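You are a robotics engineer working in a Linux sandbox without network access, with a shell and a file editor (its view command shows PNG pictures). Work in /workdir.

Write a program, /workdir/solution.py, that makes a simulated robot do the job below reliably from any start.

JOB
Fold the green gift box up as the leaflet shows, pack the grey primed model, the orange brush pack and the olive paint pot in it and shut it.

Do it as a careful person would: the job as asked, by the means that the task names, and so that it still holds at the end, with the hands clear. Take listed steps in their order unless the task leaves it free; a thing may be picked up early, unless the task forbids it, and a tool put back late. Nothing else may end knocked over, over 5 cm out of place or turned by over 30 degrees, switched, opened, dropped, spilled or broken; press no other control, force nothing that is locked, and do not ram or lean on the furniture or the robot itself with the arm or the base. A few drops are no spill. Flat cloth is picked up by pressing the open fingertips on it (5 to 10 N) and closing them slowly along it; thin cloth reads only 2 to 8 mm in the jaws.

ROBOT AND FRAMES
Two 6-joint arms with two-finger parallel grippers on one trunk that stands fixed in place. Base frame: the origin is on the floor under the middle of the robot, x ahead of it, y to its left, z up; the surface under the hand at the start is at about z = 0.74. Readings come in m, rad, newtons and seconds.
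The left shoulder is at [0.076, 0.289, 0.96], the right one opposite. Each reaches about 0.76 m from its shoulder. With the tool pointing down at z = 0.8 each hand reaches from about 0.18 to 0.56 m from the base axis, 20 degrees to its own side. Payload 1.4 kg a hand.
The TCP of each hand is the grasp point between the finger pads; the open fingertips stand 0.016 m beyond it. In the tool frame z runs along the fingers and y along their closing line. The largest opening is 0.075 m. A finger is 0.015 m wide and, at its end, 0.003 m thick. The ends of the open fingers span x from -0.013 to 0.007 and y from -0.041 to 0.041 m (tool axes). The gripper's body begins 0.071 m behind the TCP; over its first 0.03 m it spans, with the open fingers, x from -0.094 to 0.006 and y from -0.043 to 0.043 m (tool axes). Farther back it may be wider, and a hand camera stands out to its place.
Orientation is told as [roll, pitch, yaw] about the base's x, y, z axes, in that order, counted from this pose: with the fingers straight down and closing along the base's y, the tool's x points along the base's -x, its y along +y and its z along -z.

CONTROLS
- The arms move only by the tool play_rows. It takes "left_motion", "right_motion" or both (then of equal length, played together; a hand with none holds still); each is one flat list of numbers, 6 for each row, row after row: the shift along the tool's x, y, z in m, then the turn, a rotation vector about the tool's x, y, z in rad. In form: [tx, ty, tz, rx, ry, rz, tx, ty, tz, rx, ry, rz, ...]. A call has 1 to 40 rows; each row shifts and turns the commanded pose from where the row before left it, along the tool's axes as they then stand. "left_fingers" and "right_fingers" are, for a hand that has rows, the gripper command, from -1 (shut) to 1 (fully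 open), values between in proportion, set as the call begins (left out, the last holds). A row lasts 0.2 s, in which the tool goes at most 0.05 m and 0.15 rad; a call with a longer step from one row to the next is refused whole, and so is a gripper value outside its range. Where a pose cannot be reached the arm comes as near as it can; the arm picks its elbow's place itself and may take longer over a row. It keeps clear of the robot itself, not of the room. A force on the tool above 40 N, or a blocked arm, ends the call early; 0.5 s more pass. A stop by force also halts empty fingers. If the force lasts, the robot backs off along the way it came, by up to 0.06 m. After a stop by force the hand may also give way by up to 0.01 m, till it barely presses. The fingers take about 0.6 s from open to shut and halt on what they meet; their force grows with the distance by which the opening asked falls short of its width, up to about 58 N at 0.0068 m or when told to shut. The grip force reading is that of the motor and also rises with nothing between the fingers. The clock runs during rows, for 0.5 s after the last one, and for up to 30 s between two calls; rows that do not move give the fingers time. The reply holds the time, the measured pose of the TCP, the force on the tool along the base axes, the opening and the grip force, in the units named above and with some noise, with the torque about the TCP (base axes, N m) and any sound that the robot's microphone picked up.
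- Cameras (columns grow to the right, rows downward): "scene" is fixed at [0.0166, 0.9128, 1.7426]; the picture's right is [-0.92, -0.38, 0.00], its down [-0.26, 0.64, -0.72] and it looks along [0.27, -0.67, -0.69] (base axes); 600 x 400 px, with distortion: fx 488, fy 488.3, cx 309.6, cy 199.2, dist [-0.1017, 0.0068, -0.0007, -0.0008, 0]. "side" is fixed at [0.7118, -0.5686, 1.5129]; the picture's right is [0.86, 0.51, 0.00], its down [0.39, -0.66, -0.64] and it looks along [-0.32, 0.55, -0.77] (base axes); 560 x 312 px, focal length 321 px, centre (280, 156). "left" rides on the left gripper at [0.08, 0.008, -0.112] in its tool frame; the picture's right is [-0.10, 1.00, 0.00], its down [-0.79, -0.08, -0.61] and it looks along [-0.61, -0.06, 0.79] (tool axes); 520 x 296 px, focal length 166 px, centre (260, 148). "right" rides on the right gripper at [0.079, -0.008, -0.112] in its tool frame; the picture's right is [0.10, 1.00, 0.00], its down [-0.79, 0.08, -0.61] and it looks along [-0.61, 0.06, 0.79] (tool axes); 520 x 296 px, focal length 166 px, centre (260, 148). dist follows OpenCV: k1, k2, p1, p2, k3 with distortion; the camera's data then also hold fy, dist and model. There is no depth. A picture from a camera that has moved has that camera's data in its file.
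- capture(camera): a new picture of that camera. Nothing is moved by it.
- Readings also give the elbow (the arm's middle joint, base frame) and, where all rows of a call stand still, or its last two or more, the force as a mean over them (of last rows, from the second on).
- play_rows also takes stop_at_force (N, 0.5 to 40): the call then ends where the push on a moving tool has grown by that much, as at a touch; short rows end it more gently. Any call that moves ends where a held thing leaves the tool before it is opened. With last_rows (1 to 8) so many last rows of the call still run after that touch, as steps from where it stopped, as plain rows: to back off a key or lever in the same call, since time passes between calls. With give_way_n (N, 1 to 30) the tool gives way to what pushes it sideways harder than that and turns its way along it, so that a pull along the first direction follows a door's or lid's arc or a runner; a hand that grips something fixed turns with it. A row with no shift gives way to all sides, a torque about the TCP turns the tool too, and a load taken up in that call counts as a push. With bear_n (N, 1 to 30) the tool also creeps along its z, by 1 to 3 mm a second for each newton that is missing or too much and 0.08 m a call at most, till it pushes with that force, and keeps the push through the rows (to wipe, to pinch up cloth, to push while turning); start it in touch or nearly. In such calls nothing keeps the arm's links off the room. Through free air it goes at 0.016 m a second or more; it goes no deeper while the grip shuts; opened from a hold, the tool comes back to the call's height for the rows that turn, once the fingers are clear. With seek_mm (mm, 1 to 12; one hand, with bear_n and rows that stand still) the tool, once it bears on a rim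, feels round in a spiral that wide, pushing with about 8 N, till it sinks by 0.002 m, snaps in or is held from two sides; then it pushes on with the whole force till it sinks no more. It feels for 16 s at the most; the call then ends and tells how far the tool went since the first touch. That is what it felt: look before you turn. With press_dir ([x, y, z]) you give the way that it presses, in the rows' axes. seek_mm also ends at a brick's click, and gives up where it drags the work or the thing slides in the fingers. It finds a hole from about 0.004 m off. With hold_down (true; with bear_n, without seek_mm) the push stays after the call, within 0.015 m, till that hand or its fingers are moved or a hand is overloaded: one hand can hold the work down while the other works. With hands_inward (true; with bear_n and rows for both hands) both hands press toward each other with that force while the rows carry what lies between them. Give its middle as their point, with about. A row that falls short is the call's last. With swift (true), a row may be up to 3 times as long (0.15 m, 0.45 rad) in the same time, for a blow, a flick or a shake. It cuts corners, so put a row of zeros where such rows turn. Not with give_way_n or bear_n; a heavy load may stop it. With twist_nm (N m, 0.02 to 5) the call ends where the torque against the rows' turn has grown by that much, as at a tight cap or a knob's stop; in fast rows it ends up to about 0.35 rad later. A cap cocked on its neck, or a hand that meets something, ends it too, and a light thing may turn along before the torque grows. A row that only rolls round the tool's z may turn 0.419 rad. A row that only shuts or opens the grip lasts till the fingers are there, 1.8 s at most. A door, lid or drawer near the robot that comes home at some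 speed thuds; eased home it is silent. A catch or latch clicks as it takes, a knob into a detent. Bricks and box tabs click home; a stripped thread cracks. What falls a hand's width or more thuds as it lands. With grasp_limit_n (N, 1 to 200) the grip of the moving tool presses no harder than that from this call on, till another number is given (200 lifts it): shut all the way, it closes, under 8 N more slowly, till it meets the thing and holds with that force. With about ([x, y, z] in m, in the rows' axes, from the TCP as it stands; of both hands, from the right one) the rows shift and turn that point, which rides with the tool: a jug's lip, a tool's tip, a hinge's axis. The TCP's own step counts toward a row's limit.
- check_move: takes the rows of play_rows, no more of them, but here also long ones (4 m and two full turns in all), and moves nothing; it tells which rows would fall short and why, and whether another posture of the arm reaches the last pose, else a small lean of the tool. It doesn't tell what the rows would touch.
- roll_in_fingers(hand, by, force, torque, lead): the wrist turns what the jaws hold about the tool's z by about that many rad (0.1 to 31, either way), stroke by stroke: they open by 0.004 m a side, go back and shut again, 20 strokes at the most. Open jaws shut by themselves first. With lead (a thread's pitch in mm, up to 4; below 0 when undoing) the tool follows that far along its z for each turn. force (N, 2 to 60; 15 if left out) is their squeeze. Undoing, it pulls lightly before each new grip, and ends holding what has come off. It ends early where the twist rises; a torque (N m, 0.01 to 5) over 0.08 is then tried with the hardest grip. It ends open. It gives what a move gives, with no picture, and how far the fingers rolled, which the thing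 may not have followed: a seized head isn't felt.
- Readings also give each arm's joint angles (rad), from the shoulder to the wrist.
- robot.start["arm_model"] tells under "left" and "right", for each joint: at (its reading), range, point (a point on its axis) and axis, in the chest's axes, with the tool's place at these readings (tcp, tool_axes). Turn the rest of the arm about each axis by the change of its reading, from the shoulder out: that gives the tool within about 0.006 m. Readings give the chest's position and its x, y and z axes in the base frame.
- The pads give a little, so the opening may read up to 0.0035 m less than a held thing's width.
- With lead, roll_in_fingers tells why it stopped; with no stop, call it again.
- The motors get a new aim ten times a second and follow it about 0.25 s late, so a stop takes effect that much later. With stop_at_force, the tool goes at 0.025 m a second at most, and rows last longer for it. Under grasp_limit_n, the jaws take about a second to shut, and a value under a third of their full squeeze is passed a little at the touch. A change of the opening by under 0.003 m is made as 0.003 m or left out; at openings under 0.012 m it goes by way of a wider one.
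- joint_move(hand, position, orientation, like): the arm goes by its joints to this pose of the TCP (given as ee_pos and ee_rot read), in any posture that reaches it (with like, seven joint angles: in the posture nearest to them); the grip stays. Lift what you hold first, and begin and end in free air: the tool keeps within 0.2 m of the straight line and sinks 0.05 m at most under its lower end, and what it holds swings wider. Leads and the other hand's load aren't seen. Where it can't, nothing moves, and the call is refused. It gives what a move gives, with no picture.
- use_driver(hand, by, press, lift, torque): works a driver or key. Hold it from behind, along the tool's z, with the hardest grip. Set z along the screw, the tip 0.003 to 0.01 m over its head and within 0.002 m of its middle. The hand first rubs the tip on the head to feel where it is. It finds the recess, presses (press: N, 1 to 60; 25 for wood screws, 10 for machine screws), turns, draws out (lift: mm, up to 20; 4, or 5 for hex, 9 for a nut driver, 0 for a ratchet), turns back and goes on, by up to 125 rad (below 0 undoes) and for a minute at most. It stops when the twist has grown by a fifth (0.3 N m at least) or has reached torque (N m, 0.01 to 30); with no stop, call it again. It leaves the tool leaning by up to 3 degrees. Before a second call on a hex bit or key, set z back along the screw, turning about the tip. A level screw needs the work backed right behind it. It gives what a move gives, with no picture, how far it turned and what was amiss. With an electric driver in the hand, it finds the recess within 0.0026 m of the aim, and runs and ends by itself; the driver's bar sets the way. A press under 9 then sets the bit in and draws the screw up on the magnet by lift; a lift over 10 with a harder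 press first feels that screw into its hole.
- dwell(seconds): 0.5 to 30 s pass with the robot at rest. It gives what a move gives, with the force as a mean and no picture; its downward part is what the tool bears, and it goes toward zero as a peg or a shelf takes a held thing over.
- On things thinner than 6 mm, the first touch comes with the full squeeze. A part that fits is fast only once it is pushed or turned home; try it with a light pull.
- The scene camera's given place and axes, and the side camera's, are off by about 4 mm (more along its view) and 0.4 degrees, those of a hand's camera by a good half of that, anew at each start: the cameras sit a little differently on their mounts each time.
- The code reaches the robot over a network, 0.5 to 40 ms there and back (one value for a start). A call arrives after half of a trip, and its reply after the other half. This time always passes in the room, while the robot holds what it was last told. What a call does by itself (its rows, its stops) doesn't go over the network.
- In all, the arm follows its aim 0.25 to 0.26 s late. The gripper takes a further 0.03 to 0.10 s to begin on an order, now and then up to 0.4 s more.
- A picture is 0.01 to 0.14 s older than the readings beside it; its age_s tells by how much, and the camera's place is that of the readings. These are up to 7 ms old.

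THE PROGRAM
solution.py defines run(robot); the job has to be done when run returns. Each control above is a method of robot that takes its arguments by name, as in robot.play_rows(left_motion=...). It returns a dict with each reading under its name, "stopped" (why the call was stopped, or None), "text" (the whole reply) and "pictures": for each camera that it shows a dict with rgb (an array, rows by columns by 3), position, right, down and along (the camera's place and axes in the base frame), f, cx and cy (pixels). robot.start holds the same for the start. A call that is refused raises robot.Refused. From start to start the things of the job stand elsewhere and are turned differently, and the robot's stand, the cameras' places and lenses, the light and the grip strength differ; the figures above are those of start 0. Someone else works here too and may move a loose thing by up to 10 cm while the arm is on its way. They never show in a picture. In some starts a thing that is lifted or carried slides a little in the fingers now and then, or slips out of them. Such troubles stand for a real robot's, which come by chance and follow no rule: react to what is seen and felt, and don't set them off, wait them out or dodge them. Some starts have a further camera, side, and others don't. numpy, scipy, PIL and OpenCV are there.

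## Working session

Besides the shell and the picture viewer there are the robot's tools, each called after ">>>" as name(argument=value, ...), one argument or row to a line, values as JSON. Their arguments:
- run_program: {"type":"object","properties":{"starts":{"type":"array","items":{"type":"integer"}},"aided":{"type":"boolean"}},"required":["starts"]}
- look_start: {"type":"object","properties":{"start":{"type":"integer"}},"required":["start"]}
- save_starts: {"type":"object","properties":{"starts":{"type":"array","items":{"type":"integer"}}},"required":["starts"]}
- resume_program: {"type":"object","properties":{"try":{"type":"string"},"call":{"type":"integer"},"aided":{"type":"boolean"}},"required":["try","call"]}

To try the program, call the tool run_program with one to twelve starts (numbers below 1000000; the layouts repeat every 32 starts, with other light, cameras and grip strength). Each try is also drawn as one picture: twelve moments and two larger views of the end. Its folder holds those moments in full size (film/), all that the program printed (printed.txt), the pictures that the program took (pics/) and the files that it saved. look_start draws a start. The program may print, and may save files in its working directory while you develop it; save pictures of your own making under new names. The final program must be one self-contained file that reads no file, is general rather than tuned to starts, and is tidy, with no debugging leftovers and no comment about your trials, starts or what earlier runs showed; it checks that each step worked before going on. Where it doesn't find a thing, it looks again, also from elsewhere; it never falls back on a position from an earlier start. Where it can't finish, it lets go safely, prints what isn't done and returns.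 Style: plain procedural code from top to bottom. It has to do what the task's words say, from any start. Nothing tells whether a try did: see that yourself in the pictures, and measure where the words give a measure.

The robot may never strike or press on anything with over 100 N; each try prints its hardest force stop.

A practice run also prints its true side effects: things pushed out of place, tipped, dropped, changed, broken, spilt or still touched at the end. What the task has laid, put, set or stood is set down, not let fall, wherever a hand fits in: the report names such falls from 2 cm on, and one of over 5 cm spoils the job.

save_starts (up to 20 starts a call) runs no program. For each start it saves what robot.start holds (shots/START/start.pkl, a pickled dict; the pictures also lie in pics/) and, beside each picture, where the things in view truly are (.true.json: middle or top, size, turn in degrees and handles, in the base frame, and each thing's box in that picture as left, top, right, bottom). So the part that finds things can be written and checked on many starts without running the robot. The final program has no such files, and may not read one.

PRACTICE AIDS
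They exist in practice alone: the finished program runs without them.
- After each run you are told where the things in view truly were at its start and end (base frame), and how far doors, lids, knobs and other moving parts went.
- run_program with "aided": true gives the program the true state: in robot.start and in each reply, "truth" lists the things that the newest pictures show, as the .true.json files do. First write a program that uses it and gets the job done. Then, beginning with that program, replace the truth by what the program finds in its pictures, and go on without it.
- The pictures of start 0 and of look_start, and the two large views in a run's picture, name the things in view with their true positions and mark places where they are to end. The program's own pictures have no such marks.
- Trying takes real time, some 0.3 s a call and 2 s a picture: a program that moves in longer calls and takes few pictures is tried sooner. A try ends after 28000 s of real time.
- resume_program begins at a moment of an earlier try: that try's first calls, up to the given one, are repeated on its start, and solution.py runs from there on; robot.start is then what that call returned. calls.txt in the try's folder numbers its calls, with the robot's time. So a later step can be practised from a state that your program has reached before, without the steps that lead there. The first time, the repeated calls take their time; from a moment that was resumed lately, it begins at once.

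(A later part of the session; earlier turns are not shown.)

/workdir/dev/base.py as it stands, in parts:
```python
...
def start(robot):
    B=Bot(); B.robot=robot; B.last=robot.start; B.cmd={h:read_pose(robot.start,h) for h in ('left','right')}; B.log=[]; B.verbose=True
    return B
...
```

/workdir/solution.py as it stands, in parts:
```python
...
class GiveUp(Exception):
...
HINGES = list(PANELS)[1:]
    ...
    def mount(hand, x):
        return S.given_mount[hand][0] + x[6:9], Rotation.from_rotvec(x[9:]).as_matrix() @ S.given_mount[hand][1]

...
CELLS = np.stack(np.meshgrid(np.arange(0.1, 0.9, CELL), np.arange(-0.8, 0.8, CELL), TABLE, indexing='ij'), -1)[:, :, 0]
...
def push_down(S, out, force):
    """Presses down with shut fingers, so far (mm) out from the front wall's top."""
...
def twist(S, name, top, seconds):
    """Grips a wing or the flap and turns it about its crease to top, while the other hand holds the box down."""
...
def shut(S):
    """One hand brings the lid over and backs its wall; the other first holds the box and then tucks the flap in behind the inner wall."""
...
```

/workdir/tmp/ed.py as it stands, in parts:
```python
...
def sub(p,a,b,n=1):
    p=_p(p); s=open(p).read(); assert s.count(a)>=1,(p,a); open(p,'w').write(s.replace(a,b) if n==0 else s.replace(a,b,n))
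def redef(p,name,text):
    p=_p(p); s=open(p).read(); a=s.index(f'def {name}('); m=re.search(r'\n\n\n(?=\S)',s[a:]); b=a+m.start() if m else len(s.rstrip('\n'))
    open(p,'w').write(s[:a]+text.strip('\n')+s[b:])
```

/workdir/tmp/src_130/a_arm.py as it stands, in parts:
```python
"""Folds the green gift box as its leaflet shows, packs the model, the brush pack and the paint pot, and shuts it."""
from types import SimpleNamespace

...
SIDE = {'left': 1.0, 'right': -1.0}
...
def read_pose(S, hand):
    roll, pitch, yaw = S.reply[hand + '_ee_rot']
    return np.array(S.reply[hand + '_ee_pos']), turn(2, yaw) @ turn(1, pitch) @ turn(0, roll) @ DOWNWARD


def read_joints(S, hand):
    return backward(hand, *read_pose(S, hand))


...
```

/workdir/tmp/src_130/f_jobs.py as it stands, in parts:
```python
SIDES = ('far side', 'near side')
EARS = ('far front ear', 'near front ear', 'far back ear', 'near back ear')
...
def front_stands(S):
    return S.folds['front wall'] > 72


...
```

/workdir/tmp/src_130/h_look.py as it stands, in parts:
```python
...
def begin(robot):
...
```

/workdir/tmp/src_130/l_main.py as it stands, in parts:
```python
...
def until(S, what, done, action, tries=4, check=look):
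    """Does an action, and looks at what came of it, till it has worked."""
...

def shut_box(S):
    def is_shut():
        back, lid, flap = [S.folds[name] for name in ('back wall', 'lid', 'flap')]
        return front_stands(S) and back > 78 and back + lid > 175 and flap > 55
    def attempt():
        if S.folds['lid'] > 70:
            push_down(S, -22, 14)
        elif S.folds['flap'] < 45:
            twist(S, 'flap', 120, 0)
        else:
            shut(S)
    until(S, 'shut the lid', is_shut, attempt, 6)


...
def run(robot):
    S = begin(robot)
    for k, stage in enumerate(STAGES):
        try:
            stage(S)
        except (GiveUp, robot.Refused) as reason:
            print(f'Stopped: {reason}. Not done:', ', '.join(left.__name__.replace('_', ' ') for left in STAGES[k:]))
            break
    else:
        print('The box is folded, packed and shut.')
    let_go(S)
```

View /workdir/tmp/a.png

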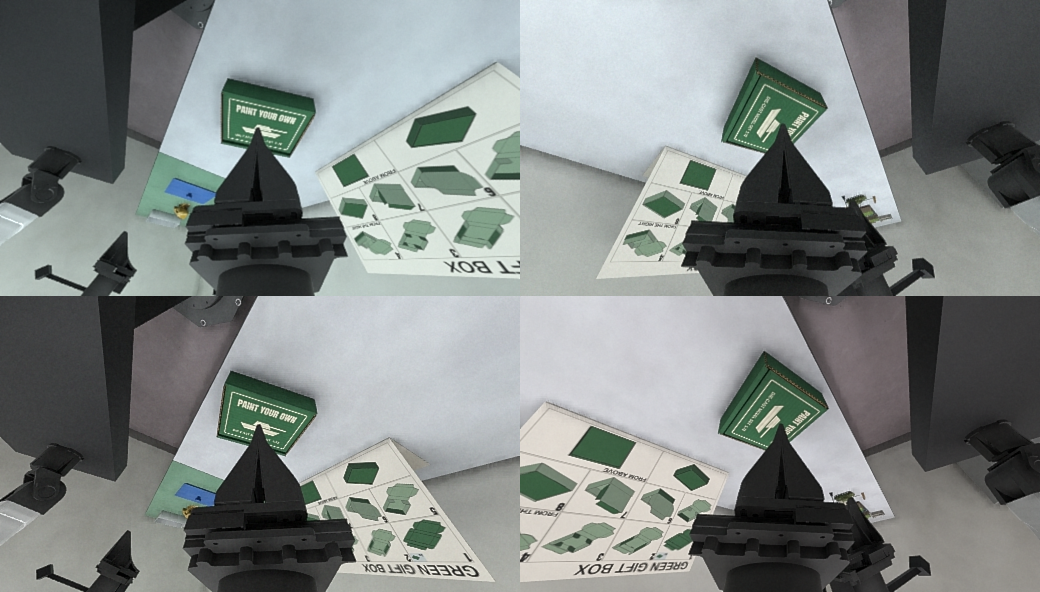

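```bash
cd /workdir; cat src/b_card.py src/c_eyes.py
```

```text
# ---------------------------------------------------------------- the card

CARD = 0.0028
# Half of the blank (mm): each panel's parent, a point of its crease with the way outward (degrees), and its outline.
HALF_PANELS = {
    'floor': (None, (0, 0, 0), [(0, -76.6), (91.4, -76.6), (91.4, 76.6), (0, 76.6)]),
    'side': ('floor', (91.4, 0, 0), [(91.4, -74), (139.5, -74), (139.5, 74), (91.4, 74)]),
    'front ear': ('side', (116, -73.2, -90), [(94, -73.2), (94, -132), (127, -132), (138, -112), (138, -73.2)]),
    'back ear': ('side', (116, 73.2, 90), [(138, 73.2), (138, 111), (127, 131), (94, 131), (94, 73.2)]),
    'front wall': ('floor', (0, -76.6, -90), [(0, -125.7), (91, -125.7), (91, -76.6), (0, -76.6)]),
    'wall top': ('front wall', (0, -125.7, -90), [(0, -132.4), (88, -132.4), (88, -125.7), (0, -125.7)]),
    'inner wall': ('wall top', (0, -132.4, -90),
                   [(0, -178), (33, -178), (34, -181), (66, -181), (67, -178), (85, -178), (88, -132.4), (0, -132.4)]),
    'back wall': ('floor', (0, 76.6, 90), [(0, 76.6), (90, 76.6), (90, 125.6), (0, 125.6)]),
    'lid': ('back wall', (0, 125.6, 90), [(0, 125.6), (87, 125.6), (87, 268.4), (0, 268.4)]),
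    'wing': ('lid', (87, 212, 0), [(87, 133), (97, 137), (108, 148), (118, 163), (126, 177), (126, 247), (87, 261)]),
    'flap': ('lid', (0, 268.4, 90), [(0, 268.4), (82, 268.4), (70, 309), (0, 309)])}


def inside(outline, points):
    """How far each point lies inside an outline (m)."""
    return np.array([cv2.pointPolygonTest(np.float32(outline[:, :2] * 1000), (x * 1000, y * 1000), True) for x, y, *_ in points]) / 1000


def face_points(outline, spacing):
    x, y = grid(*[np.linspace(a, b, int((b - a) / spacing) + 2) for a, b in zip(outline.min(0)[:2], outline.max(0)[:2])])
    points = np.c_[x, y, 0 * x]
    return points[inside(outline, points) > -0.001]


def make_panels():
    """The blank's panels; 'near' and 'far' are as the robot sees them when the lid lies to its left."""
    panels = {}
    for name, (parent, (x, y, outward), half) in HALF_PANELS.items():
        half = np.array(half) / 1000
        for sign, prefix in ((1, 'far '), (-1, 'near ')) if half[0, 0] else ((1, ''),):
            outline = (half * [sign, 1])[::sign] if prefix else np.r_[half[1:-1], half[-2:0:-1] * [-1, 1]]
            outline = np.c_[outline, np.zeros(len(outline))]
            panels[prefix + name] = SimpleNamespace(
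                parent=prefix + parent if parent == 'side' else parent, crease=np.array([sign * x, y, 0]) / 1000,
                axes=turn(2, np.radians(outward + 180 * (sign < 0 and outward == 0))), outline=outline,
                fine=face_points(outline, 0.007), coarse=face_points(outline, 0.018))
    return panels


PANELS = make_panels()
HINGES = list(PANELS)[1:]


def frames(box, folds):
    """For each panel, the turn and the shift that carry its points from the flat blank to the room.

    Besides the creases' angles, folds may hold 'pitch' and 'roll', by which the floor is tipped up on its front or a side crease."""
    M, origin = lying(box)
    pitch, roll = folds.get('pitch', 0), folds.get('roll', 0)
    tipped, foot = turn(0, np.radians(pitch)) @ turn(1, -np.radians(roll)), np.array([-0.0914 * np.sign(roll), -0.078, 0])
    placed = {'floor': (M @ tipped, origin + CARD / 2 * UP + M @ (foot - tipped @ foot))}
    for name in HINGES:
        panel = PANELS[name]
        R, t = placed[panel.parent]
        fold = panel.axes @ turn(1, -np.radians(folds[name])) @ panel.axes.T
        placed[name] = R @ fold, t + R @ (panel.crease - fold @ panel.crease)
    return placed


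def card_points(box, folds, kind='coarse', without=()):
    return np.concatenate([getattr(PANELS[name], kind) @ R.T + t for name, (R, t) in frames(box, folds).items() if name not in without])


def standing(points):
    return points[points[:, 2] > TABLE + 0.012]


def crease_frame(box, folds, name, own=False):
    """A point of a panel's crease and the axes (out, along, up) there, on the panel's parent or on the panel itself."""
    panel = PANELS[name]
    M, t = frames(box, folds)[name if own else panel.parent]
    return M @ panel.crease + t, M @ panel.axes


# ---------------------------------------------------------------- seeing the card

def make_rim():
    """Points along all outlines (panel, place, way outward, whether the edge is cut), and a map of the blank in mm."""
    chart, rows = np.full((520, 320), -1, np.int32), []
    for k, panel in enumerate(PANELS.values()):
        cv2.fillPoly(chart, [np.int32((panel.outline[:, :2] * 1000 + [160, 200]) * 16)], k, shift=4)
    for k, (name, panel) in enumerate(PANELS.items()):
        kin = [other.outline for n, other in PANELS.items() if n == panel.parent or other.parent == name]
        for a, b in zip(panel.outline, np.roll(panel.outline, -1, 0)):
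            outward = np.cross(b - a, UP) / length(b - a)
            for share in np.arange(0.003, length(b - a) - 0.002, 0.006) / length(b - a):
                point = a + share * (b - a)
                rows.append((k, point, outward, all(inside(outline, [point + 0.0035 * outward])[0] < 0 for outline in kin)))
    return SimpleNamespace(**dict(zip(('panel', 'point', 'outward', 'cut'), map(np.array, zip(*rows))))), chart


def carries(hinge, name):
    return name is not None and (name == hinge or carries(hinge, PANELS[name].parent))


RIM, CHART = make_rim()
CARRIES = np.array([[carries(hinge, name) for hinge in HINGES] for name in PANELS])


def place_camera(S, view):
    p, R = forward(view.hand, view.joints + S.offset[view.hand])
    shift, axes = S.mount[view.hand]
    view.position, view.axes = p + R @ shift, R @ axes


def take_view(S, hand):
    """A picture of a hand's camera, with the colour cast taken out, and the camera's place."""
    picture, (shift, axes) = S.robot.capture(camera=hand)['pictures'][hand], S.given_mount[hand]
    R = np.c_[picture['right'], picture['down'], picture['along']] @ axes.T
    view = SimpleNamespace(hand=hand, joints=bent_joints(S, hand, backward(hand, picture['position'] - R @ shift, R)), f=picture['f'],
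                           centre=np.array([picture['cx'], picture['cy']]) - 0.5, rgb=cv2.GaussianBlur(np.float32(picture['rgb']), (0, 0), 0.6))
    place_camera(S, view)
    if hand not in S.white:
        x, y = grid(np.arange(0.3, 0.55, 0.004), np.arange(-0.3, 0.5, 0.004))
        colours = sample(view.rgb, pixels(view, np.c_[x, y, 0 * x + TABLE]))
        S.white[hand] = np.median(colours[colours.min(1) > 0.75 * np.percentile(colours.min(1), 98)], 0) / 190
    view.rgb /= S.white[hand]
    red, green, blue = cv2.split(view.rgb)
    dark = np.uint8((view.rgb.max(-1) < 80) & (green - red < 0.1 * green + 3))
    view.excess, view.green = green - red, (green - np.maximum(red, 0.8 * blue)) / (green + 15)
    view.brown = cv2.GaussianBlur(0.62 * red + 0.17 * green - 0.79 * blue, (0, 0), 0.6)
    view.clear = np.float32(1 - cv2.dilate(cv2.erode(dark, np.ones((5, 5))), np.ones((9, 9))))
    return view


def pixels(view, points):
    local = (points - view.position) @ view.axes
    return np.where(local[..., 2:] > 0.02, view.f * local[..., :2] / np.maximum(local[..., 2:], 0.02) + view.centre, -1000)


def rays(view, uv):
    return np.concatenate([(uv - view.centre) / view.f, np.ones(uv.shape[:-1] + (1,))], -1) @ view.axes.T


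def sample(image, uv):
    """An image's values at any array of pixel places; 0 outside it."""
    rows = np.float32(uv).reshape(-1, uv.shape[-2], 2)
    values = [cv2.remap(image, part, None, cv2.INTER_LINEAR) for part in np.array_split(rows, len(rows) // 30000 + 1)]
    return np.concatenate(values).reshape(uv.shape[:-1] + image.shape[2:])


def depth_of_card(view, uv, M, t):
    """For each pixel and panel, the depth at which the pixel's ray meets the panel, or infinity."""
    eye, ray = apply(inverse(M), view.position - t)[:, None], rays(view, uv) @ M
    depth = -eye[..., 2] / np.where(np.abs(ray[..., 2]) < 1e-6, 1e-6, ray[..., 2])
    x, y = np.clip((eye[..., :2] + depth[..., None] * ray[..., :2]) * 1000 + [160.5, 200.5], 0, [319, 519]).astype(int).transpose(2, 0, 1)
    return np.where((CHART[y, x] == np.arange(len(M))[:, None]) & (depth > 0), depth, np.inf).T


def expected_edges(view, placed, among=None):
    """The points of the outlines that should show, with their pixels and the way outward in the picture.

    They show where the green ends against the room, or as a brown line where a cut edge faces up to the light. Crowded points weigh less."""
    M, t = map(np.array, zip(*placed.values()))
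    k = np.arange(len(RIM.panel)) if among is None else among
    A, points = M[RIM.panel[k]], apply(M[RIM.panel[k]], RIM.point[k]) + t[RIM.panel[k]]
    outward, sight = apply(A, RIM.outward[k]), (view.position - points) / length(view.position - points)[:, None]
    line = RIM.cut[k] & (outward[:, 2] > 0.45) & ((sight * outward).sum(-1) > 0.3)
    points = points + A[..., 2] * (np.sign((sight * A[..., 2]).sum(-1)) * ~line)[:, None] * CARD / 2
    uv = pixels(view, points)
    normal = (pixels(view, points + 0.001 * np.cross(A[..., 2], outward)) - uv) @ [[0, 1], [-1, 0]]
    normal /= length(normal)[:, None] + 1e-9
    breadth = ((pixels(view, points + 0.001 * outward) - uv) * normal).sum(-1)
    normal *= np.where(breadth < 0, -1, 1)[:, None]
    here, within, beyond = np.split(depth_of_card(view, np.r_[uv, uv - 3 * normal, uv + 4 * normal], M, t), 3)
    here[np.arange(len(k)), RIM.panel[k]] = np.inf
    seen = (here.min(1) > (points - view.position) @ view.axes[:, 2] - 0.004) & (np.abs(uv - view.centre).max(-1) < 900)
    seen &= line | (within.min(1) < 9) & (beyond.min(1) > 9) & (np.abs(breadth) > 0.08)
    seen &= sample(view.clear, uv[:, None] + normal[:, None] * [[-3], [0], [3]]).min(-1) > 0.9
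    crowd = np.maximum(1 - length(uv[seen, None] - uv[seen]) / 3, 0).sum(1)
    return SimpleNamespace(panel=RIM.panel[k][seen], points=points[seen], uv=uv[seen], normal=normal[seen], line=line[seen], weight=1 / crowd)


def edge_offsets(view, edges, reach):
    """How far outward (pixels) of each expected edge the real one lies; nan where there is none."""
    if not len(edges.uv):
        return np.zeros(0)
    s = np.arange(-reach - 3.5, reach + 3.6, 0.5)
    uv, k, line = edges.uv[:, None] + edges.normal[:, None] * s[:, None], np.arange(6, len(s) - 6), edges.line[:, None]
    excess, green, brown, clear = [sample(image, uv) for image in (view.excess, view.green, view.brown, view.clear)]
    slope = np.where(line, brown[:, k] - (brown[:, k - 6] + brown[:, k + 6]) / 2, excess[:, k - 2] - excess[:, k + 2])
    ends = (green[:, k - 5] > 0.16) & (np.minimum(green[:, k + 2], green[:, k + 5]) < 0.6 * green[:, k - 5])
    strength = np.where(line, (brown[:, k] - np.maximum(brown[:, k - 6], brown[:, k + 6])) / 14, ends * slope / (np.maximum(excess[:, k - 5], 0) + 15))
    peak = (slope[:, 1:-1] >= slope[:, :-2]) & (slope[:, 1:-1] >= slope[:, 2:]) & ((clear[:, k] > 0.9) & (strength > 0.2))[:, 1:-1]
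    merit = peak * (np.minimum(strength[:, 1:-1], 0.5) + 1 - 0.6 * np.abs(s[k][1:-1]) / reach)
    row, j = np.arange(len(uv)), merit.argmax(1) + 1
    a, b, c = slope[row, j - 1], slope[row, j], slope[row, j + 1]
    return np.where(merit.max(1) > 0, s[k][j] + 0.25 * (c - a) / np.maximum(2 * b - a - c, 1e-3), np.nan)


def agreement(views, box, folds, reach=1.5, among=None):
    """For each panel, how many of its edge points are found where they should be, and how many should be seen."""
    found, due, placed = np.zeros(len(PANELS)), np.zeros(len(PANELS)), frames(box, folds)
    for view in views:
        edges = expected_edges(view, placed, among)
        match = np.nan_to_num(np.exp(-(edge_offsets(view, edges, 1.5 * reach) / reach) ** 2 / 2))
        found += np.bincount(edges.panel, edges.weight * match, len(PANELS))
        due += np.bincount(edges.panel, edges.weight, len(PANELS))
    return found, due


def fit_card(views, box, folds, spread, camera_spread, reaches):
    """Fits the box's pose, the creases' angles and small shifts of the cameras to the green edges in the views.

    spread gives how unsure the pose (m, m, rad) and each angle (rad) are, camera_spread a camera's place and turn."""
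    count = 3 + len(HINGES)
    prior = np.r_[spread, np.tile(np.repeat(camera_spread, 3), len(views))] ** -2.0
    x, fit = np.zeros(len(prior)), SimpleNamespace()
    for reach in (*reaches, None):
        fit.box, fit.folds = box + x[:3], {**folds, **{name: folds[name] + np.degrees(a) for name, a in zip(HINGES, x[3:])}}
        fit.views = [SimpleNamespace(**{**vars(view), 'position': view.position + d[:3], 'axes': Rotation.from_rotvec(d[3:]).as_matrix() @ view.axes})
                     for view, d in zip(views, x[count:].reshape(-1, 6))]
        if reach is None:
            fit.found, fit.due = agreement(fit.views, fit.box, fit.folds)
            fit.merit = (1.4 * fit.found - 0.4 * fit.due).sum()
            return fit
        placed, rows = frames(fit.box, fit.folds), []
        pivots = np.array([placed[name][0] @ PANELS[name].crease + placed[name][1] for name in HINGES])
        axes = np.array([-placed[name][0] @ PANELS[name].axes[:, 1] for name in HINGES])
        for k, view in enumerate(fit.views):
            edges = expected_edges(view, placed)
            offset, p = edge_offsets(view, edges, reach), edges.points
            g = ((pixels(view, p[:, None] + 1e-5 * np.eye(3)) - edges.uv[:, None]) * edges.normal[:, None]).sum(-1) / 1e-5
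            J = np.zeros((len(p), len(x)))
            J[:, :3] = np.c_[g[:, :2], np.cross(p - lying(fit.box)[1], g)[:, 2]]
            J[:, 3:count] = (np.cross(axes, p[:, None] - pivots) * g[:, None]).sum(-1) * CARRIES[edges.panel]
            J[:, count + 6 * k:count + 6 * k + 6] = -np.c_[g, np.cross(p - view.position, g)]
            rows.append([a[np.isfinite(offset)] for a in (J, offset, edges.weight)])
        (J, offset, share), change = map(np.concatenate, zip(*rows)), 0 * x
        for scale in np.geomspace(reach, max(reach / 4, 0.6), 4):
            weight = share / (1 + ((offset - J @ change) / scale) ** 2) ** 2 / max(scale, 0.8) ** 2
            fit.information = J.T @ (J * weight[:, None]) + np.diag(prior)
            change = np.linalg.solve(fit.information, J.T @ (weight * offset) - prior * x)
        x = x + change


def search_box(views, folds, middle, spans, spacing):
    """The pose within spans (m, m, rad) of middle at which the card's outline best parts green from not green."""
    origin, rim = np.array([0.0, 0, 0]), np.flatnonzero(RIM.cut)[::3]
    M, t = [np.array(a)[RIM.panel[rim]] for a in zip(*frames(origin, folds).values())]
    points, outward = apply(M, RIM.point[rim]) + t - TABLE * UP, apply(M, RIM.outward[rim])
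    for spans, size in ((spans, spacing), (spacing * np.array([1, 1, 6]), spacing / 3)):
        boxes = middle + np.stack(grid(*[np.arange(-span, span + 1e-6, d) for span, d in zip(spans, (size, size, 6 * size))]), 1)
        reach, score = 0.004 + 0.6 * size, 0
        for view in views:
            a, b = [pixels(view, carried(points + d * outward, boxes)) for d in (-reach, reach)]
            contrast = np.clip(sample(view.green, a) - sample(view.green, b), -0.2, 0.2)
            score = score + ((contrast - 0.03) * sample(view.clear, a) * sample(view.clear, b)).sum(-1)
        middle = boxes[score.argmax()]
    return middle


def fit_folded(S, views, box, folds):
    """Fits the card from a guess, trying other angles for each crease that has been bent."""
    spread = np.r_[0.02, 0.02, 0.1, np.radians([8 if name in S.creased else 0.7 for name in HINGES])]
    fit = max([fit_card(views, box, folds, spread, (0.0015, 0.004), reaches) for reaches in ((14, 10, 7, 5, 3, 2), (5, 4, 3, 2))], key=lambda f: f.merit)
    for k, name in enumerate(HINGES):
        if name in S.creased and fit.found[k + 1] <= 0.8 * fit.due[k + 1]:
            among, angles = np.flatnonzero(CARRIES[RIM.panel, k]), np.arange(-50, 125, 4.0)
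            scores = [np.dot([1.4, -0.4], np.sum(agreement(fit.views, fit.box, {**fit.folds, name: angle}, 2.5, among), 1)) for angle in angles]
            if abs(angles[np.argmax(scores)] - fit.folds[name]) > 4 and max(scores) > 3:
                other = fit_card(views, fit.box, {**fit.folds, name: angles[np.argmax(scores)]}, spread, (0.0015, 0.004), (5, 4, 3, 2))
                fit = other if other.merit > fit.merit + (3 if name in S.before else 8) else fit
    return fit


def sight_blank(S, view, box):
    """Where a camera stands against the flat blank, and how sure that is; None if too little of the blank is in view."""
    box = search_box([view], S.folds, box, (0.05, 0.05, 0.15), 0.0125)
    fit = fit_card([view], box, S.folds, np.full(3 + len(HINGES), 1e-5), (0.03, 0.1), (14, 10, 7, 5, 3, 2, 2))
    if fit.found.sum() < max(30, 0.6 * fit.due.sum()):
        return None
    (M, origin), both = lying(box), np.kron(np.eye(2), turn(2, box[2]))
    doubt = both.T @ np.linalg.inv(fit.information)[-6:, -6:] @ both + np.diag(np.repeat([0.0008, 0.003], 3) ** 2)
    return SimpleNamespace(hand=view.hand, joints=view.joints, position=(fit.views[0].position - origin) @ M, axes=M.T @ fit.views[0].axes,
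                           weight=np.linalg.cholesky(np.linalg.inv(doubt)).T, box=box)


def calibrate(S, rounds):
    """Finds each arm's joint offsets and camera mount, and the blank's pose, from rounds of sightings between which the blank was moved.

    Gives how badly each sighting of the last round fits."""
    def mount(hand, x):
        return S.given_mount[hand][0] + x[6:9], Rotation.from_rotvec(x[9:]).as_matrix() @ S.given_mount[hand][1]

    def misfits(x):
        arms, rows = dict(zip(SIDE, x[:24].reshape(2, 12))), []
        for sightings, box in zip(rounds, x[24:].reshape(-1, 3)):
            M, origin = lying(box)
            for seen in sightings:
                (p, R), (shift, axes) = forward(seen.hand, seen.joints + arms[seen.hand][:6]), mount(seen.hand, arms[seen.hand])
                error = np.r_[(p + R @ shift - origin) @ M - seen.position, Rotation.from_matrix(M.T @ R @ axes @ seen.axes.T).as_rotvec()]
                rows.append(seen.weight @ error)
        return np.r_[np.ravel(rows), x[:24] / np.tile([0.035] * 6 + [0.002] * 3 + [0.004] * 3, 2)]

    result = least_squares(misfits, np.r_[np.zeros(24), np.ravel([sightings[0].box for sightings in rounds])], loss='soft_l1', x_scale=0.01)
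    for hand, arm in zip(SIDE, result.x[:24].reshape(2, 12)):
        S.offset[hand], S.mount[hand] = arm[:6], mount(hand, arm)
    S.box = result.x[-3:]
    return length(result.fun[:-24].reshape(-1, 6))[-len(rounds[-1]):]
```

```bash
cd /workdir; cat src/g_survey.py src/h_look.py
```

```text
# ---------------------------------------------------------------- the table and what stands on it

CELL, CORNER = 0.004, np.array([0.1, -0.8])
CELLS = np.stack(np.meshgrid(np.arange(0.1, 0.9, CELL), np.arange(-0.8, 0.8, CELL), TABLE, indexing='ij'), -1)[:, :, 0]
LEANING, LOW_THINGS = 0.3, (0.028, 0.06)


def look_up(chart, points):
    return chart[tuple(np.clip((points[..., k] - CORNER[k]) / CELL + 0.5, 0, chart.shape[k] - 1).astype(int) for k in (0, 1))]


def wall_gap(S, b):
    """Least distance from spheres to the leaflet's stand, which leans back, and to low things that must stay in their place."""
    height, beside = b[..., 2] - TABLE, look_up(S.low, b)
    over = height - np.clip(LOW_THINGS[0] - beside, *LOW_THINGS)
    return (np.minimum(look_up(S.tall, b) + LEANING * height, np.maximum(beside, over)) - b[..., 3]).min(-1)


def distance_to(mask):
    return (ndimage.distance_transform_edt(~mask) - ndimage.distance_transform_edt(mask)) * CELL if mask.any() else np.ones(mask.shape)


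def map_table(S, views):
    """Finds the table's near edge and what stands at its back; gives the cells at which something other than bare table or card is seen."""
    bare, seen = np.zeros((2,) + CELLS.shape[:2])
    for view in views:
        uv = pixels(view, CELLS)
        (red, green, blue), clear = np.moveaxis(sample(view.rgb, uv), -1, 0) + 1, sample(view.clear, uv) > 0.9
        white = (green > 125) & (np.abs(red - blue) < 0.045 * green) & (np.abs(2 * green - red - blue) < 0.08 * green)
        plain = ndimage.binary_closing(clear & (white | (sample(view.green, uv) > 0.1) & (green > 70)), iterations=2)
        parts = ndimage.label(ndimage.binary_opening(plain, iterations=2))[0]
        bare += np.isin(parts, parts[(CELLS[..., 0] < 0.52) & (parts > 0)])
        seen += clear
    near = (np.abs(CELLS[0, :, 1]) < 0.5) & bare.any(0)
    S.edge = np.percentile(CELLS[(bare > 0).argmax(0), 0, 0][near], 50)
    taken = ndimage.binary_opening((bare < 0.3 * seen) | (seen == 0) & (CELLS[..., 0] > 0.55), iterations=2) & (CELLS[..., 0] > S.edge + 0.03)
    parts = ndimage.label(taken)[0]
    tall = taken & np.isin(parts, parts[-1])
    S.tall = distance_to(tall)
    return taken & ~tall


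def make_item(size, rims, colour, top, band=None):
    """size: of its body (m); rims: the heights at which its outline shows on the near and on the far side; band: that of a dark line round it.

    colour is higher on the item than beside it; top tells whether a pixel can be of the item's top."""
    half = np.array(size) / 2
    if size[0] == size[1]:
        outward = turn(2, np.arange(20) * np.pi / 10)[..., 0]
        rim = outward * half[0]
    else:
        sides = [(x, s, 0, s) for x in np.linspace(-0.85, 0.85, 8) for s in (1, -1)] + [(s, y, s, 0) for y in (-0.6, -0.2, 0.2, 0.6) for s in (1, -1)]
        rim, outward = np.c_[np.array(sides)[:, :2] * half[:2], np.zeros(24)], np.c_[np.array(sides)[:, 2:], np.zeros(24)]
    return SimpleNamespace(size=size, rim=rim, outward=outward, rims=rims, colour=colour, top=top, band=band)


ITEMS = {'model': make_item((0.1, 0.05, 0.033), (0.003, 0.019), lambda r, g, b: -np.log(g) - 2 * (np.abs(r - g) + np.abs(g - b)) / g,
                            lambda r, g, b: (np.abs(r - g) + np.abs(g - b) < 0.1 * g + 4) & (g > 55) & (g < 185)),
         'brush pack': make_item((0.1, 0.03, 0.02), (0, 0.02), lambda r, g, b: np.clip(1.5 * (r - g) / r - 0.1, 0, 0.3), lambda r, g, b: r > 1.04 * b),
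         'paint pot': make_item((0.032, 0.032, 0.033), (0.033, 0.033),
                                lambda r, g, b: np.log(g) + 2.5 * np.clip((r - b) / g, 0, 0.1) - 2 * np.maximum(np.abs(r - g) / g - 0.05, 0),
                                lambda r, g, b: (np.abs(r - g) < 0.08 * g) & (g > 110) & (g - b < 0.16 * g), 0.0245)}
BARREL = 0.034


def outline_contrast(views, images, item, poses, reach, surplus=0.0):
    """For each pose, how much the item's colour falls off across the outline that the item would have there; surplus weighs what is more than enough."""
    points, outward, total, weight = np.float32(carried(item.rim, poses)), np.float32(item.outward @ inverse(lying(poses)[0])), 0, len(item.rim) / 3
    for view, image in zip(views, images):
        facing = ((view.position - points) * outward).sum(-1) / length(view.position - points)
        p = points + UP * np.where(facing > 0, *item.rims)[..., None]
        (inner, a), (outer, b) = [np.moveaxis(sample(image, pixels(view, p + d * outward)), -1, 0) for d in (-reach, reach)]
        fall = np.clip(inner - outer, -0.1, 0.2) + surplus * np.clip(inner - outer - 0.2, 0, 1)
        total, weight = total + (fall * (a * b > 0.99)).sum(-1), weight + (a * b > 0.99).sum(-1)
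        if item.band and reach < 0.0052:
            (above, a), (line, _), (below, b) = [np.moveaxis(sample(image, pixels(view, points + (item.band + d) * UP)), -1, 0) for d in (0.007, 0, -0.006)]
            shown = 2 * (a * b > 0.99) * (facing > 0.3)
            total, weight = total + (np.clip(np.minimum(above, below) - line, -0.1, 0.2) * shown).sum(-1), weight + shown.sum(-1)
    return total / weight / 0.2


def odd_share(views, item, pose):
    """How much of what is seen of an item's top at this pose has the wrong colour."""
    points = carried(np.r_[0.3 * item.rim, 0.7 * item.rim] + item.rims[1] * UP, pose)
    odd = np.concatenate([~item.top(*sample(view.rgb, uv).T)[sample(view.clear, uv) > 0.99] for view in views for uv in [pixels(view, points)]])
    return odd.sum() / max(len(odd), 1)


def find_item(S, views, name, middle, spans):
    """The pose within spans (m) of the pose middle at which an item's outline shows best, and how well (0 to 1); the model's barrel points along its x."""
    item, found, pose = ITEMS[name], [], np.array(middle, float)
    images = [np.dstack([item.colour(*cv2.split(view.rgb + 10)), view.clear]) for view in views]
    turning, spacing = item.size[0] > item.size[1], 0.01 if len(views) > 2 else 0.006
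    poses = np.stack(grid(*[m + np.arange(-span, span + 1e-6, spacing) for m, span in zip(middle, spans)], np.arange(0, np.pi * turning + 0.01, 27 * spacing)), 1)
    free = gap(spheres(lying(poses)[1] + 0.01 * UP, 0.006)[:, None], np.concatenate([NOTHING, *item_spheres(S, name), *packed_spheres(S)])) > 0
    poses = poses[free & (look_up(S.tall, poses) > 0.01) & (poses[:, 0] > S.edge)]
    if not len(poses):
        return pose, 0
    coarse = outline_contrast(views, images, item, poses, 0.9 * spacing)
    for _ in range(6):
        for size, reach in ((0.003, 0.005), (0.0015, 0.003), (0.0005, 0.0025)):
            steps = size * np.arange(-3, 4)
            near = pose + np.stack(grid(steps, steps, 20 * steps if turning else [0]), 1)
            fine = outline_contrast(views, images, item, near, reach, 0.2)
            pose = np.average(near[fine > fine.max() - 0.02], 0) if size < 0.001 else near[fine.argmax()]
        found.append((outline_contrast(views, images, item, pose[None], reach)[0] - 0.5 * odd_share(views, item, pose), *pose))
        pose = poses[coarse.argmax()]
        coarse[length(poses[:, :2] - pose[:2]) < 0.02] = -1
    quality, *pose = max(found)
    if name == 'model':
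        sign, y, x = np.meshgrid((1, -1), np.arange(-12, 12.1), np.arange(60, 80, 2.0), indexing='ij')
        points = carried(np.stack([sign * x, y, 0 * x + 26], -1).reshape(-1, 3) / 1000, pose)
        colour, clear = np.moveaxis([sample(image, pixels(view, points)).reshape(2, 25, -1, 2) for view, image in zip(views, images)], -1, 0)
        ridge = np.clip(np.minimum(colour[:, :, 4:-4] - colour[:, :, :-8], colour[:, :, 4:-4] - colour[:, :, 8:]), -0.02, 0.1) * (clear[:, :, 4:-4] > 0.99)
        ends = ridge.mean(-1).max(-1).sum(0)
        pose[2] = wrap(pose[2] + np.pi * (ends[1] > ends[0] + 0.03 * np.cos(pose[2] - middle[2]) * (len(views) == 1)))
    return np.array(pose), quality


def shape_of(name, pose):
    long, wide, high = ITEMS[name].size
    if name == 'model':
        hull = [(x, y, 8, 14) for x in (-37, -12, 12, 37) for y in (-12, 12)]
        body = np.array(hull + [(-10, 0, 21, 13), (50, 0, 26, 5), (66, 0, 26, 5), (81, 0, 26, 5)]) / 1000
    else:
        body = spheres([(x, 0, high - wide / 2) for x in np.linspace(wide - long, long - wide, 5) / 2], 0.56 * wide)
    return np.c_[carried(body[:, :3], pose), body[:, 3]]


def item_spheres(S, without=None):
    return [shape_of(name, pose) for name, pose in S.items.items() if name != without]


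def packed_spheres(S):
    return [shape_of(name, from_box(S, local)) for name, local in S.packed.items()]


def from_box(S, local):
    return np.r_[carried([np.r_[local[:2], 0]], S.box)[0, :2], S.box[2] + local[2]]
# ---------------------------------------------------------------- looking

# For the left hand (the right one mirrors them): the camera's place, the point looked at, and the heading.
ROOM_VIEWS = (((0.36, 0.33, 1.08), (0.45, 0.12), -80), ((0.24, 0.22, 1.1), (0.42, 0.05), -30), ((0.25, 0.1, 1.12), (0.6, 0.1), 0),
              ((0.36, 0.12, 1.08), (0.45, 0.25), 70), ((0.25, 0.33, 1.1), (0.38, 0.36), 10))
# The same, with the camera's place and the point looked at counted from the box.
BLANK_VIEWS = (((-0.12, 0.2, 0.3), (0, 0.02), -50), ((0.04, 0.2, 0.24), (0.02, 0.06), -110), ((-0.15, 0.04, 0.2), (-0.02, 0.06), 0),
               ((0, 0, 0.24), (0.02, 0.1), 70), ((-0.04, 0.02, 0.22), (0.06, -0.04), -40))
BOX_VIEWS = (((-0.12, 0.22, 0.31), (0, 0.01), -50), ((0.03, 0.24, 0.27), (0, 0), -95), ((-0.16, 0.05, 0.3), (0, 0), -10))


def tour(S, places, origin=(0, 0, 0)):
    views = []
    for hand, side in SIDE.items():
        if len(places) > 1:
            route(S, OTHER[hand], home(OTHER[hand]))
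        for eye, target, heading in places:
            views += view_from(S, hand, np.add(origin, np.multiply(eye, [1, side, 1])), np.add(origin[:2], np.multiply(target, [1, side])), side * heading)
    return views


def over_box(S):
    return np.r_[card_points(S.box, S.folds).mean(0)[:2], TABLE]


def take_bearings(S, places, near_box):
    """Looks at the flat blank from many places and calibrates both arms on it; gives the views."""
    for _ in range(3):
        views = tour(S, places, over_box(S) if near_box else (0, 0, 0))
        guesses = [(S.box, (0.125, 0.125, 0.6))] if near_box else [((0.47, 0.15, yaw), (0.2, 0.35, np.pi / 2)) for yaw in (0, np.pi)]
        boxes = [search_box(views[1::3], S.folds, *guess, 0.025) for guess in guesses]
        sightings = max([[seen for seen in (sight_blank(S, view, box) for view in views) if seen] for box in boxes], key=len)
        if all(sum(seen.hand == hand for seen in sightings) >= 2 for hand in SIDE) and np.percentile(calibrate(S, S.rounds + [sightings]), 85) < 8:
            S.rounds.append(sightings)
            for view in views:
                place_camera(S, view)
            return views
    raise GiveUp('the flat blank was not found')


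def spot_items(S, views, names, least=0.42):
    for name in names:
        pose, quality = find_item(S, views, name, (0.5, 0, 0), (0.3, 0.46))
        S.items.pop(name, None)
        if quality > least:
            S.items[name] = pose


def seek_item(S, name):
    """Looks for an item all over the table, from other places each time."""
    for places, least in ((ROOM_VIEWS[1::3], 0.48), (ROOM_VIEWS[::2], 0.4), (ROOM_VIEWS, 0.3)):
        spot_items(S, tour(S, places), [name], least)
        if name in S.items:
            return
    raise GiveUp(f'the {name} was not found')


def survey(S):
    views = take_bearings(S, ROOM_VIEWS, False)
    low = map_table(S, views)
    spot_items(S, views[1::2] + views[-2:-1], ITEMS)
    for name in ITEMS:
        if name not in S.items:
            seek_item(S, name)
    for x, y, _, radius in np.concatenate(item_spheres(S)):
        low &= length(CELLS[..., :2] - [x, y]) > radius + 0.04
    S.low = distance_to(ndimage.binary_opening(low, iterations=3))
    S.surveyed = True


def look(S):
    """Finds the box's pose and the angles of its creases anew; a fold may have gone as expected, have failed, or have sprung back."""
    views, guesses = [], [S.folds] + [{**S.folds, **S.before}] * bool(S.before)
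    if S.folds['lid'] > 25:
        guesses += [{**S.folds, 'back wall': 90, 'lid': 90, 'flap': 88}, {**S.folds, 'back wall': 45, 'lid': 10}]
    if rolled(S) > 60:
        guesses += [{**S.folds, 'front wall': 49, 'wall top': 52, 'inner wall': 55}]
    for places in BOX_VIEWS:
        views += tour(S, [places], over_box(S))
        fit = max([fit_folded(S, views, S.box, folds) for folds in guesses], key=lambda f: f.merit)
        if fit.found.sum() < 0.65 * fit.due.sum():
            other = fit_folded(S, views, search_box(views, S.folds, S.box, (0.12, 0.12, 0.7), 0.015), S.folds)
            fit = max(fit, other, key=lambda f: f.merit)
        if fit.found.sum() > max(0.6 * fit.due.sum(), 45):
            break
    if fit.found.sum() < max(0.45 * fit.due.sum(), 30):
        raise GiveUp('the box was lost from sight')
    S.box, S.before = fit.box, {}
    S.folds.update({name: fit.folds[name] for name in S.creased})


def glance(S, hand):
    """Checks from where a hand is that the box is still in its place; a doubt that a look has just laid to rest is not raised again."""
    fit = fit_card([take_view(S, hand)], S.box, S.folds, np.r_[0.004, 0.004, 0.02, np.full(len(HINGES), 0.02)], (0.001, 0.003), (6, 4, 3, 2))
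    S.doubt[hand] = fit.due.sum() > 20 and fit.found.sum() < 0.3 * fit.due.sum() and not S.doubt.get(hand)
    if S.doubt[hand]:
        raise Miss('the box is not where it was')
    return fit


def begin(robot):
    S = SimpleNamespace(robot=robot, reply=robot.start, white={}, offset={}, mount={}, command={}, adrift=set(SIDE), sounds='', rounds=[],
                        box=np.array([0.45, 0.15, 0]), folds={name: 0.0 for name in HINGES + ['roll']}, creased=set(), items={}, packed={},
                        before={}, doubt={}, surveyed=False, pressed=False, tries=0, tried=[], edge=0.15, tall=0.55 - CELLS[..., 0], low=np.ones(CELLS.shape[:2]))
    for hand in SIDE:
        (p, R), picture = read_pose(S, hand), robot.start['pictures'][hand]
        S.mount[hand] = (picture['position'] - p) @ R, R.T @ np.c_[picture['right'], picture['down'], picture['along']]
        S.offset[hand], S.command[hand] = np.zeros(6), read_joints(S, hand)
    S.given_mount = dict(S.mount)
    return S
```

```bash
cd /workdir; export OMP_NUM_THREADS=1 OPENBLAS_NUM_THREADS=1; cat > tmp/e.py <<'E'
exec(open('/workdir/tmp/ed.py').read())
redef('src/h_look.py','begin','''def begin(robot):
    """All that the program knows, before it has looked at anything."""
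    S = SimpleNamespace(robot=robot, reply=robot.start, sounds='', tries=0, tried=[])
    # The arms and their cameras.
    S.command, S.adrift, S.offset, S.mount, S.white, S.rounds = {}, set(SIDE), {}, {}, {}, []
    for hand in SIDE:
        (p, R), picture = read_pose(S, hand), robot.start['pictures'][hand]
        S.mount[hand] = (picture['position'] - p) @ R, R.T @ np.c_[picture['right'], picture['down'], picture['along']]
        S.offset[hand], S.command[hand] = np.zeros(6), read_joints(S, hand)
    S.given_mount = dict(S.mount)
    # The table: its near edge, and the distances to tall and to low things on it.
    S.surveyed, S.edge, S.tall, S.low = False, 0.15, 0.55 - CELLS[..., 0], np.ones(CELLS.shape[:2])
    # The box: its pose, its creases' angles, and the angles they had before a fold that has not been looked at yet.
    S.box, S.folds, S.before = np.array([0.45, 0.15, 0]), dict.fromkeys(HINGES + ['roll'], 0.0), {}
    S.creased, S.doubt, S.pressed = set(), {}, False
    # The items' poses, on the table or in the box.
    S.items, S.packed = {}, {}
    return S
''')
redef('src/l_main.py','shut_box','''def is_shut(S):
    back, lid, flap = [S.folds[name] for name in ('back wall', 'lid', 'flap')]
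    return front_stands(S) and back > 78 and back + lid > 175 and flap > 55


def work_on_lid(S):
    """Presses home a lid that is nearly shut; else shuts it, with its flap bent first if that has gone flat and can be reached."""
    if S.folds['lid'] > 70:
        return push_down(S, -22, 14)
    if S.folds['flap'] < 45:
        with suppress(GiveUp):
            return twist(S, 'flap', 120, 0)
    shut(S)


def shut_box(S):
    until(S, 'shut the lid', lambda: is_shut(S), lambda: work_on_lid(S), 6)
''')
sub('src/a_arm.py','from types import','from contextlib import suppress\nfrom types import')
sub('src/l_main.py','''        except (GiveUp, robot.Refused) as reason:
            print(f'Stopped: {reason}. Not done:',''','''        except Exception as reason:
            print(f'Stopped: {reason}. Not done:',''')
sub('src/f_jobs.py',"SIDES = (","# ---------------------------------------------------------------- the ways of the hands for each fold\n\nSIDES = (")
E
python3 tmp/e.py; ./mk.sh; python3 - <<'E'
import ast,re
s=open('/workdir/solution.py').read(); t=ast.parse(s)
names=[n.name for n in t.body if isinstance(n,(ast.FunctionDef,ast.ClassDef))]+[x.id for n in t.body if isinstance(n,ast.Assign) for tg in n.targets for x in ast.walk(tg) if isinstance(x,ast.Name)]
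print([n for n in names if len(re.findall(r'\b'+n+r'\b',s))<2])
L=s.split('\n'); print(len(L),[ (k+1,len(l)) for k,l in enumerate(L) if len(l)>150])
print([k+1 for k in range(len(L)-3) if not (L[k] or L[k+1] or L[k+2])])
# unused params
for f in ast.walk(t):
    if isinstance(f,ast.FunctionDef):
        used={x.id for x in ast.walk(f) if isinstance(x,ast.Name) and isinstance(x.ctx,ast.Load)}
        st={x.id for x in ast.walk(f) if isinstance(x,ast.Name) and isinstance(x.ctx,ast.Store)}|{a.arg for a in f.args.args}
        u=st-used-{'_'}
        if u: print(f.name,u)
E
```

```text
['run', 'ARM_BALLS']
2110 [(424, 151), (497, 153), (706, 151), (1062, 153), (1135, 151), (1143, 153), (1152, 156), (1166, 155), (1170, 162), (1190, 155), (1235, 155), (1367, 162), (1610, 166), (1619, 163)]
[230, 231, 312, 313, 542, 543, 693, 694, 1073, 1074]
```

```bash
cd /workdir; for k in 424 497 706 1062 1135 1143 1152 1166 1170 1190 1235 1367 1610 1619; do echo "$k: $(sed -n ${k}p solution.py)"; done; grep -n "ARM_BALLS" src/* tmp/lib.py dev/*
```

```text
424:     strength = np.where(line, (brown[:, k] - np.maximum(brown[:, k - 6], brown[:, k + 6])) / 14, ends * slope / (np.maximum(excess[:, k - 5], 0) + 15))
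497:     fit = max([fit_card(views, box, folds, spread, (0.0015, 0.004), reaches) for reaches in ((14, 10, 7, 5, 3, 2), (5, 4, 3, 2))], key=lambda f: f.merit)
706:             count = max(count, 8 * length(np.diff(p, axis=0)).max() / pace, 8 * Rotation.from_matrix(inverse(R[:-1]) @ R[1:]).magnitude().max() / 0.14)
1062:     steps = [upon(-4, 90), upon(-12, 66), upon(-12, 55, 0, -3), upon(-12, 55, -2, -17), upon(-12, 55, 0, -3), upon(-10, 60), upon(32, 75), upon(32, 155),
1135:          'brush pack': make_item((0.1, 0.03, 0.02), (0, 0.02), lambda r, g, b: np.clip(1.5 * (r - g) / r - 0.1, 0, 0.3), lambda r, g, b: r > 1.04 * b),
1143:     """For each pose, how much the item's colour falls off across the outline that the item would have there; surplus weighs what is more than enough."""
1152:             (above, a), (line, _), (below, b) = [np.moveaxis(sample(image, pixels(view, points + (item.band + d) * UP)), -1, 0) for d in (0.007, 0, -0.006)]
1166:     """The pose within spans (m) of the pose middle at which an item's outline shows best, and how well (0 to 1); the model's barrel points along its x."""
1170:     poses = np.stack(grid(*[m + np.arange(-span, span + 1e-6, spacing) for m, span in zip(middle, spans)], np.arange(0, np.pi * turning + 0.01, 27 * spacing)), 1)
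1190:         ridge = np.clip(np.minimum(colour[:, :, 4:-4] - colour[:, :, :-8], colour[:, :, 4:-4] - colour[:, :, 8:]), -0.02, 0.1) * (clear[:, :, 4:-4] > 0.99)
1235:             views += view_from(S, hand, np.add(origin, np.multiply(eye, [1, side, 1])), np.add(origin[:2], np.multiply(target, [1, side])), side * heading)
1367:             there = SimpleNamespace(hands={way.hand for way in grips}, box=goal, poses=moved([a[chosen] for a in ways.poses], ways.box, goal), states=ways.states,
1610:     ways = make_ways(S, SIDE, [(points[j], turn(2, line)) for j in (0, 0, 0, 0, 0, 1, 2, 3, 4, 4, 4, 4)], steps, flip, lean, 0.3 * np.abs(lean), 0.0, low_corner=True)
1619:     for a, b in ((a, b) for (h, i), A in best.items() for (g, j), B in best.items() if h < g and length(spots[i] - spots[j]) > 0.11 for a in A[:2] for b in B[:2]):
src/a_arm.py:105:FINGER_BALLS, ARM_BALLS = 8, 7
```

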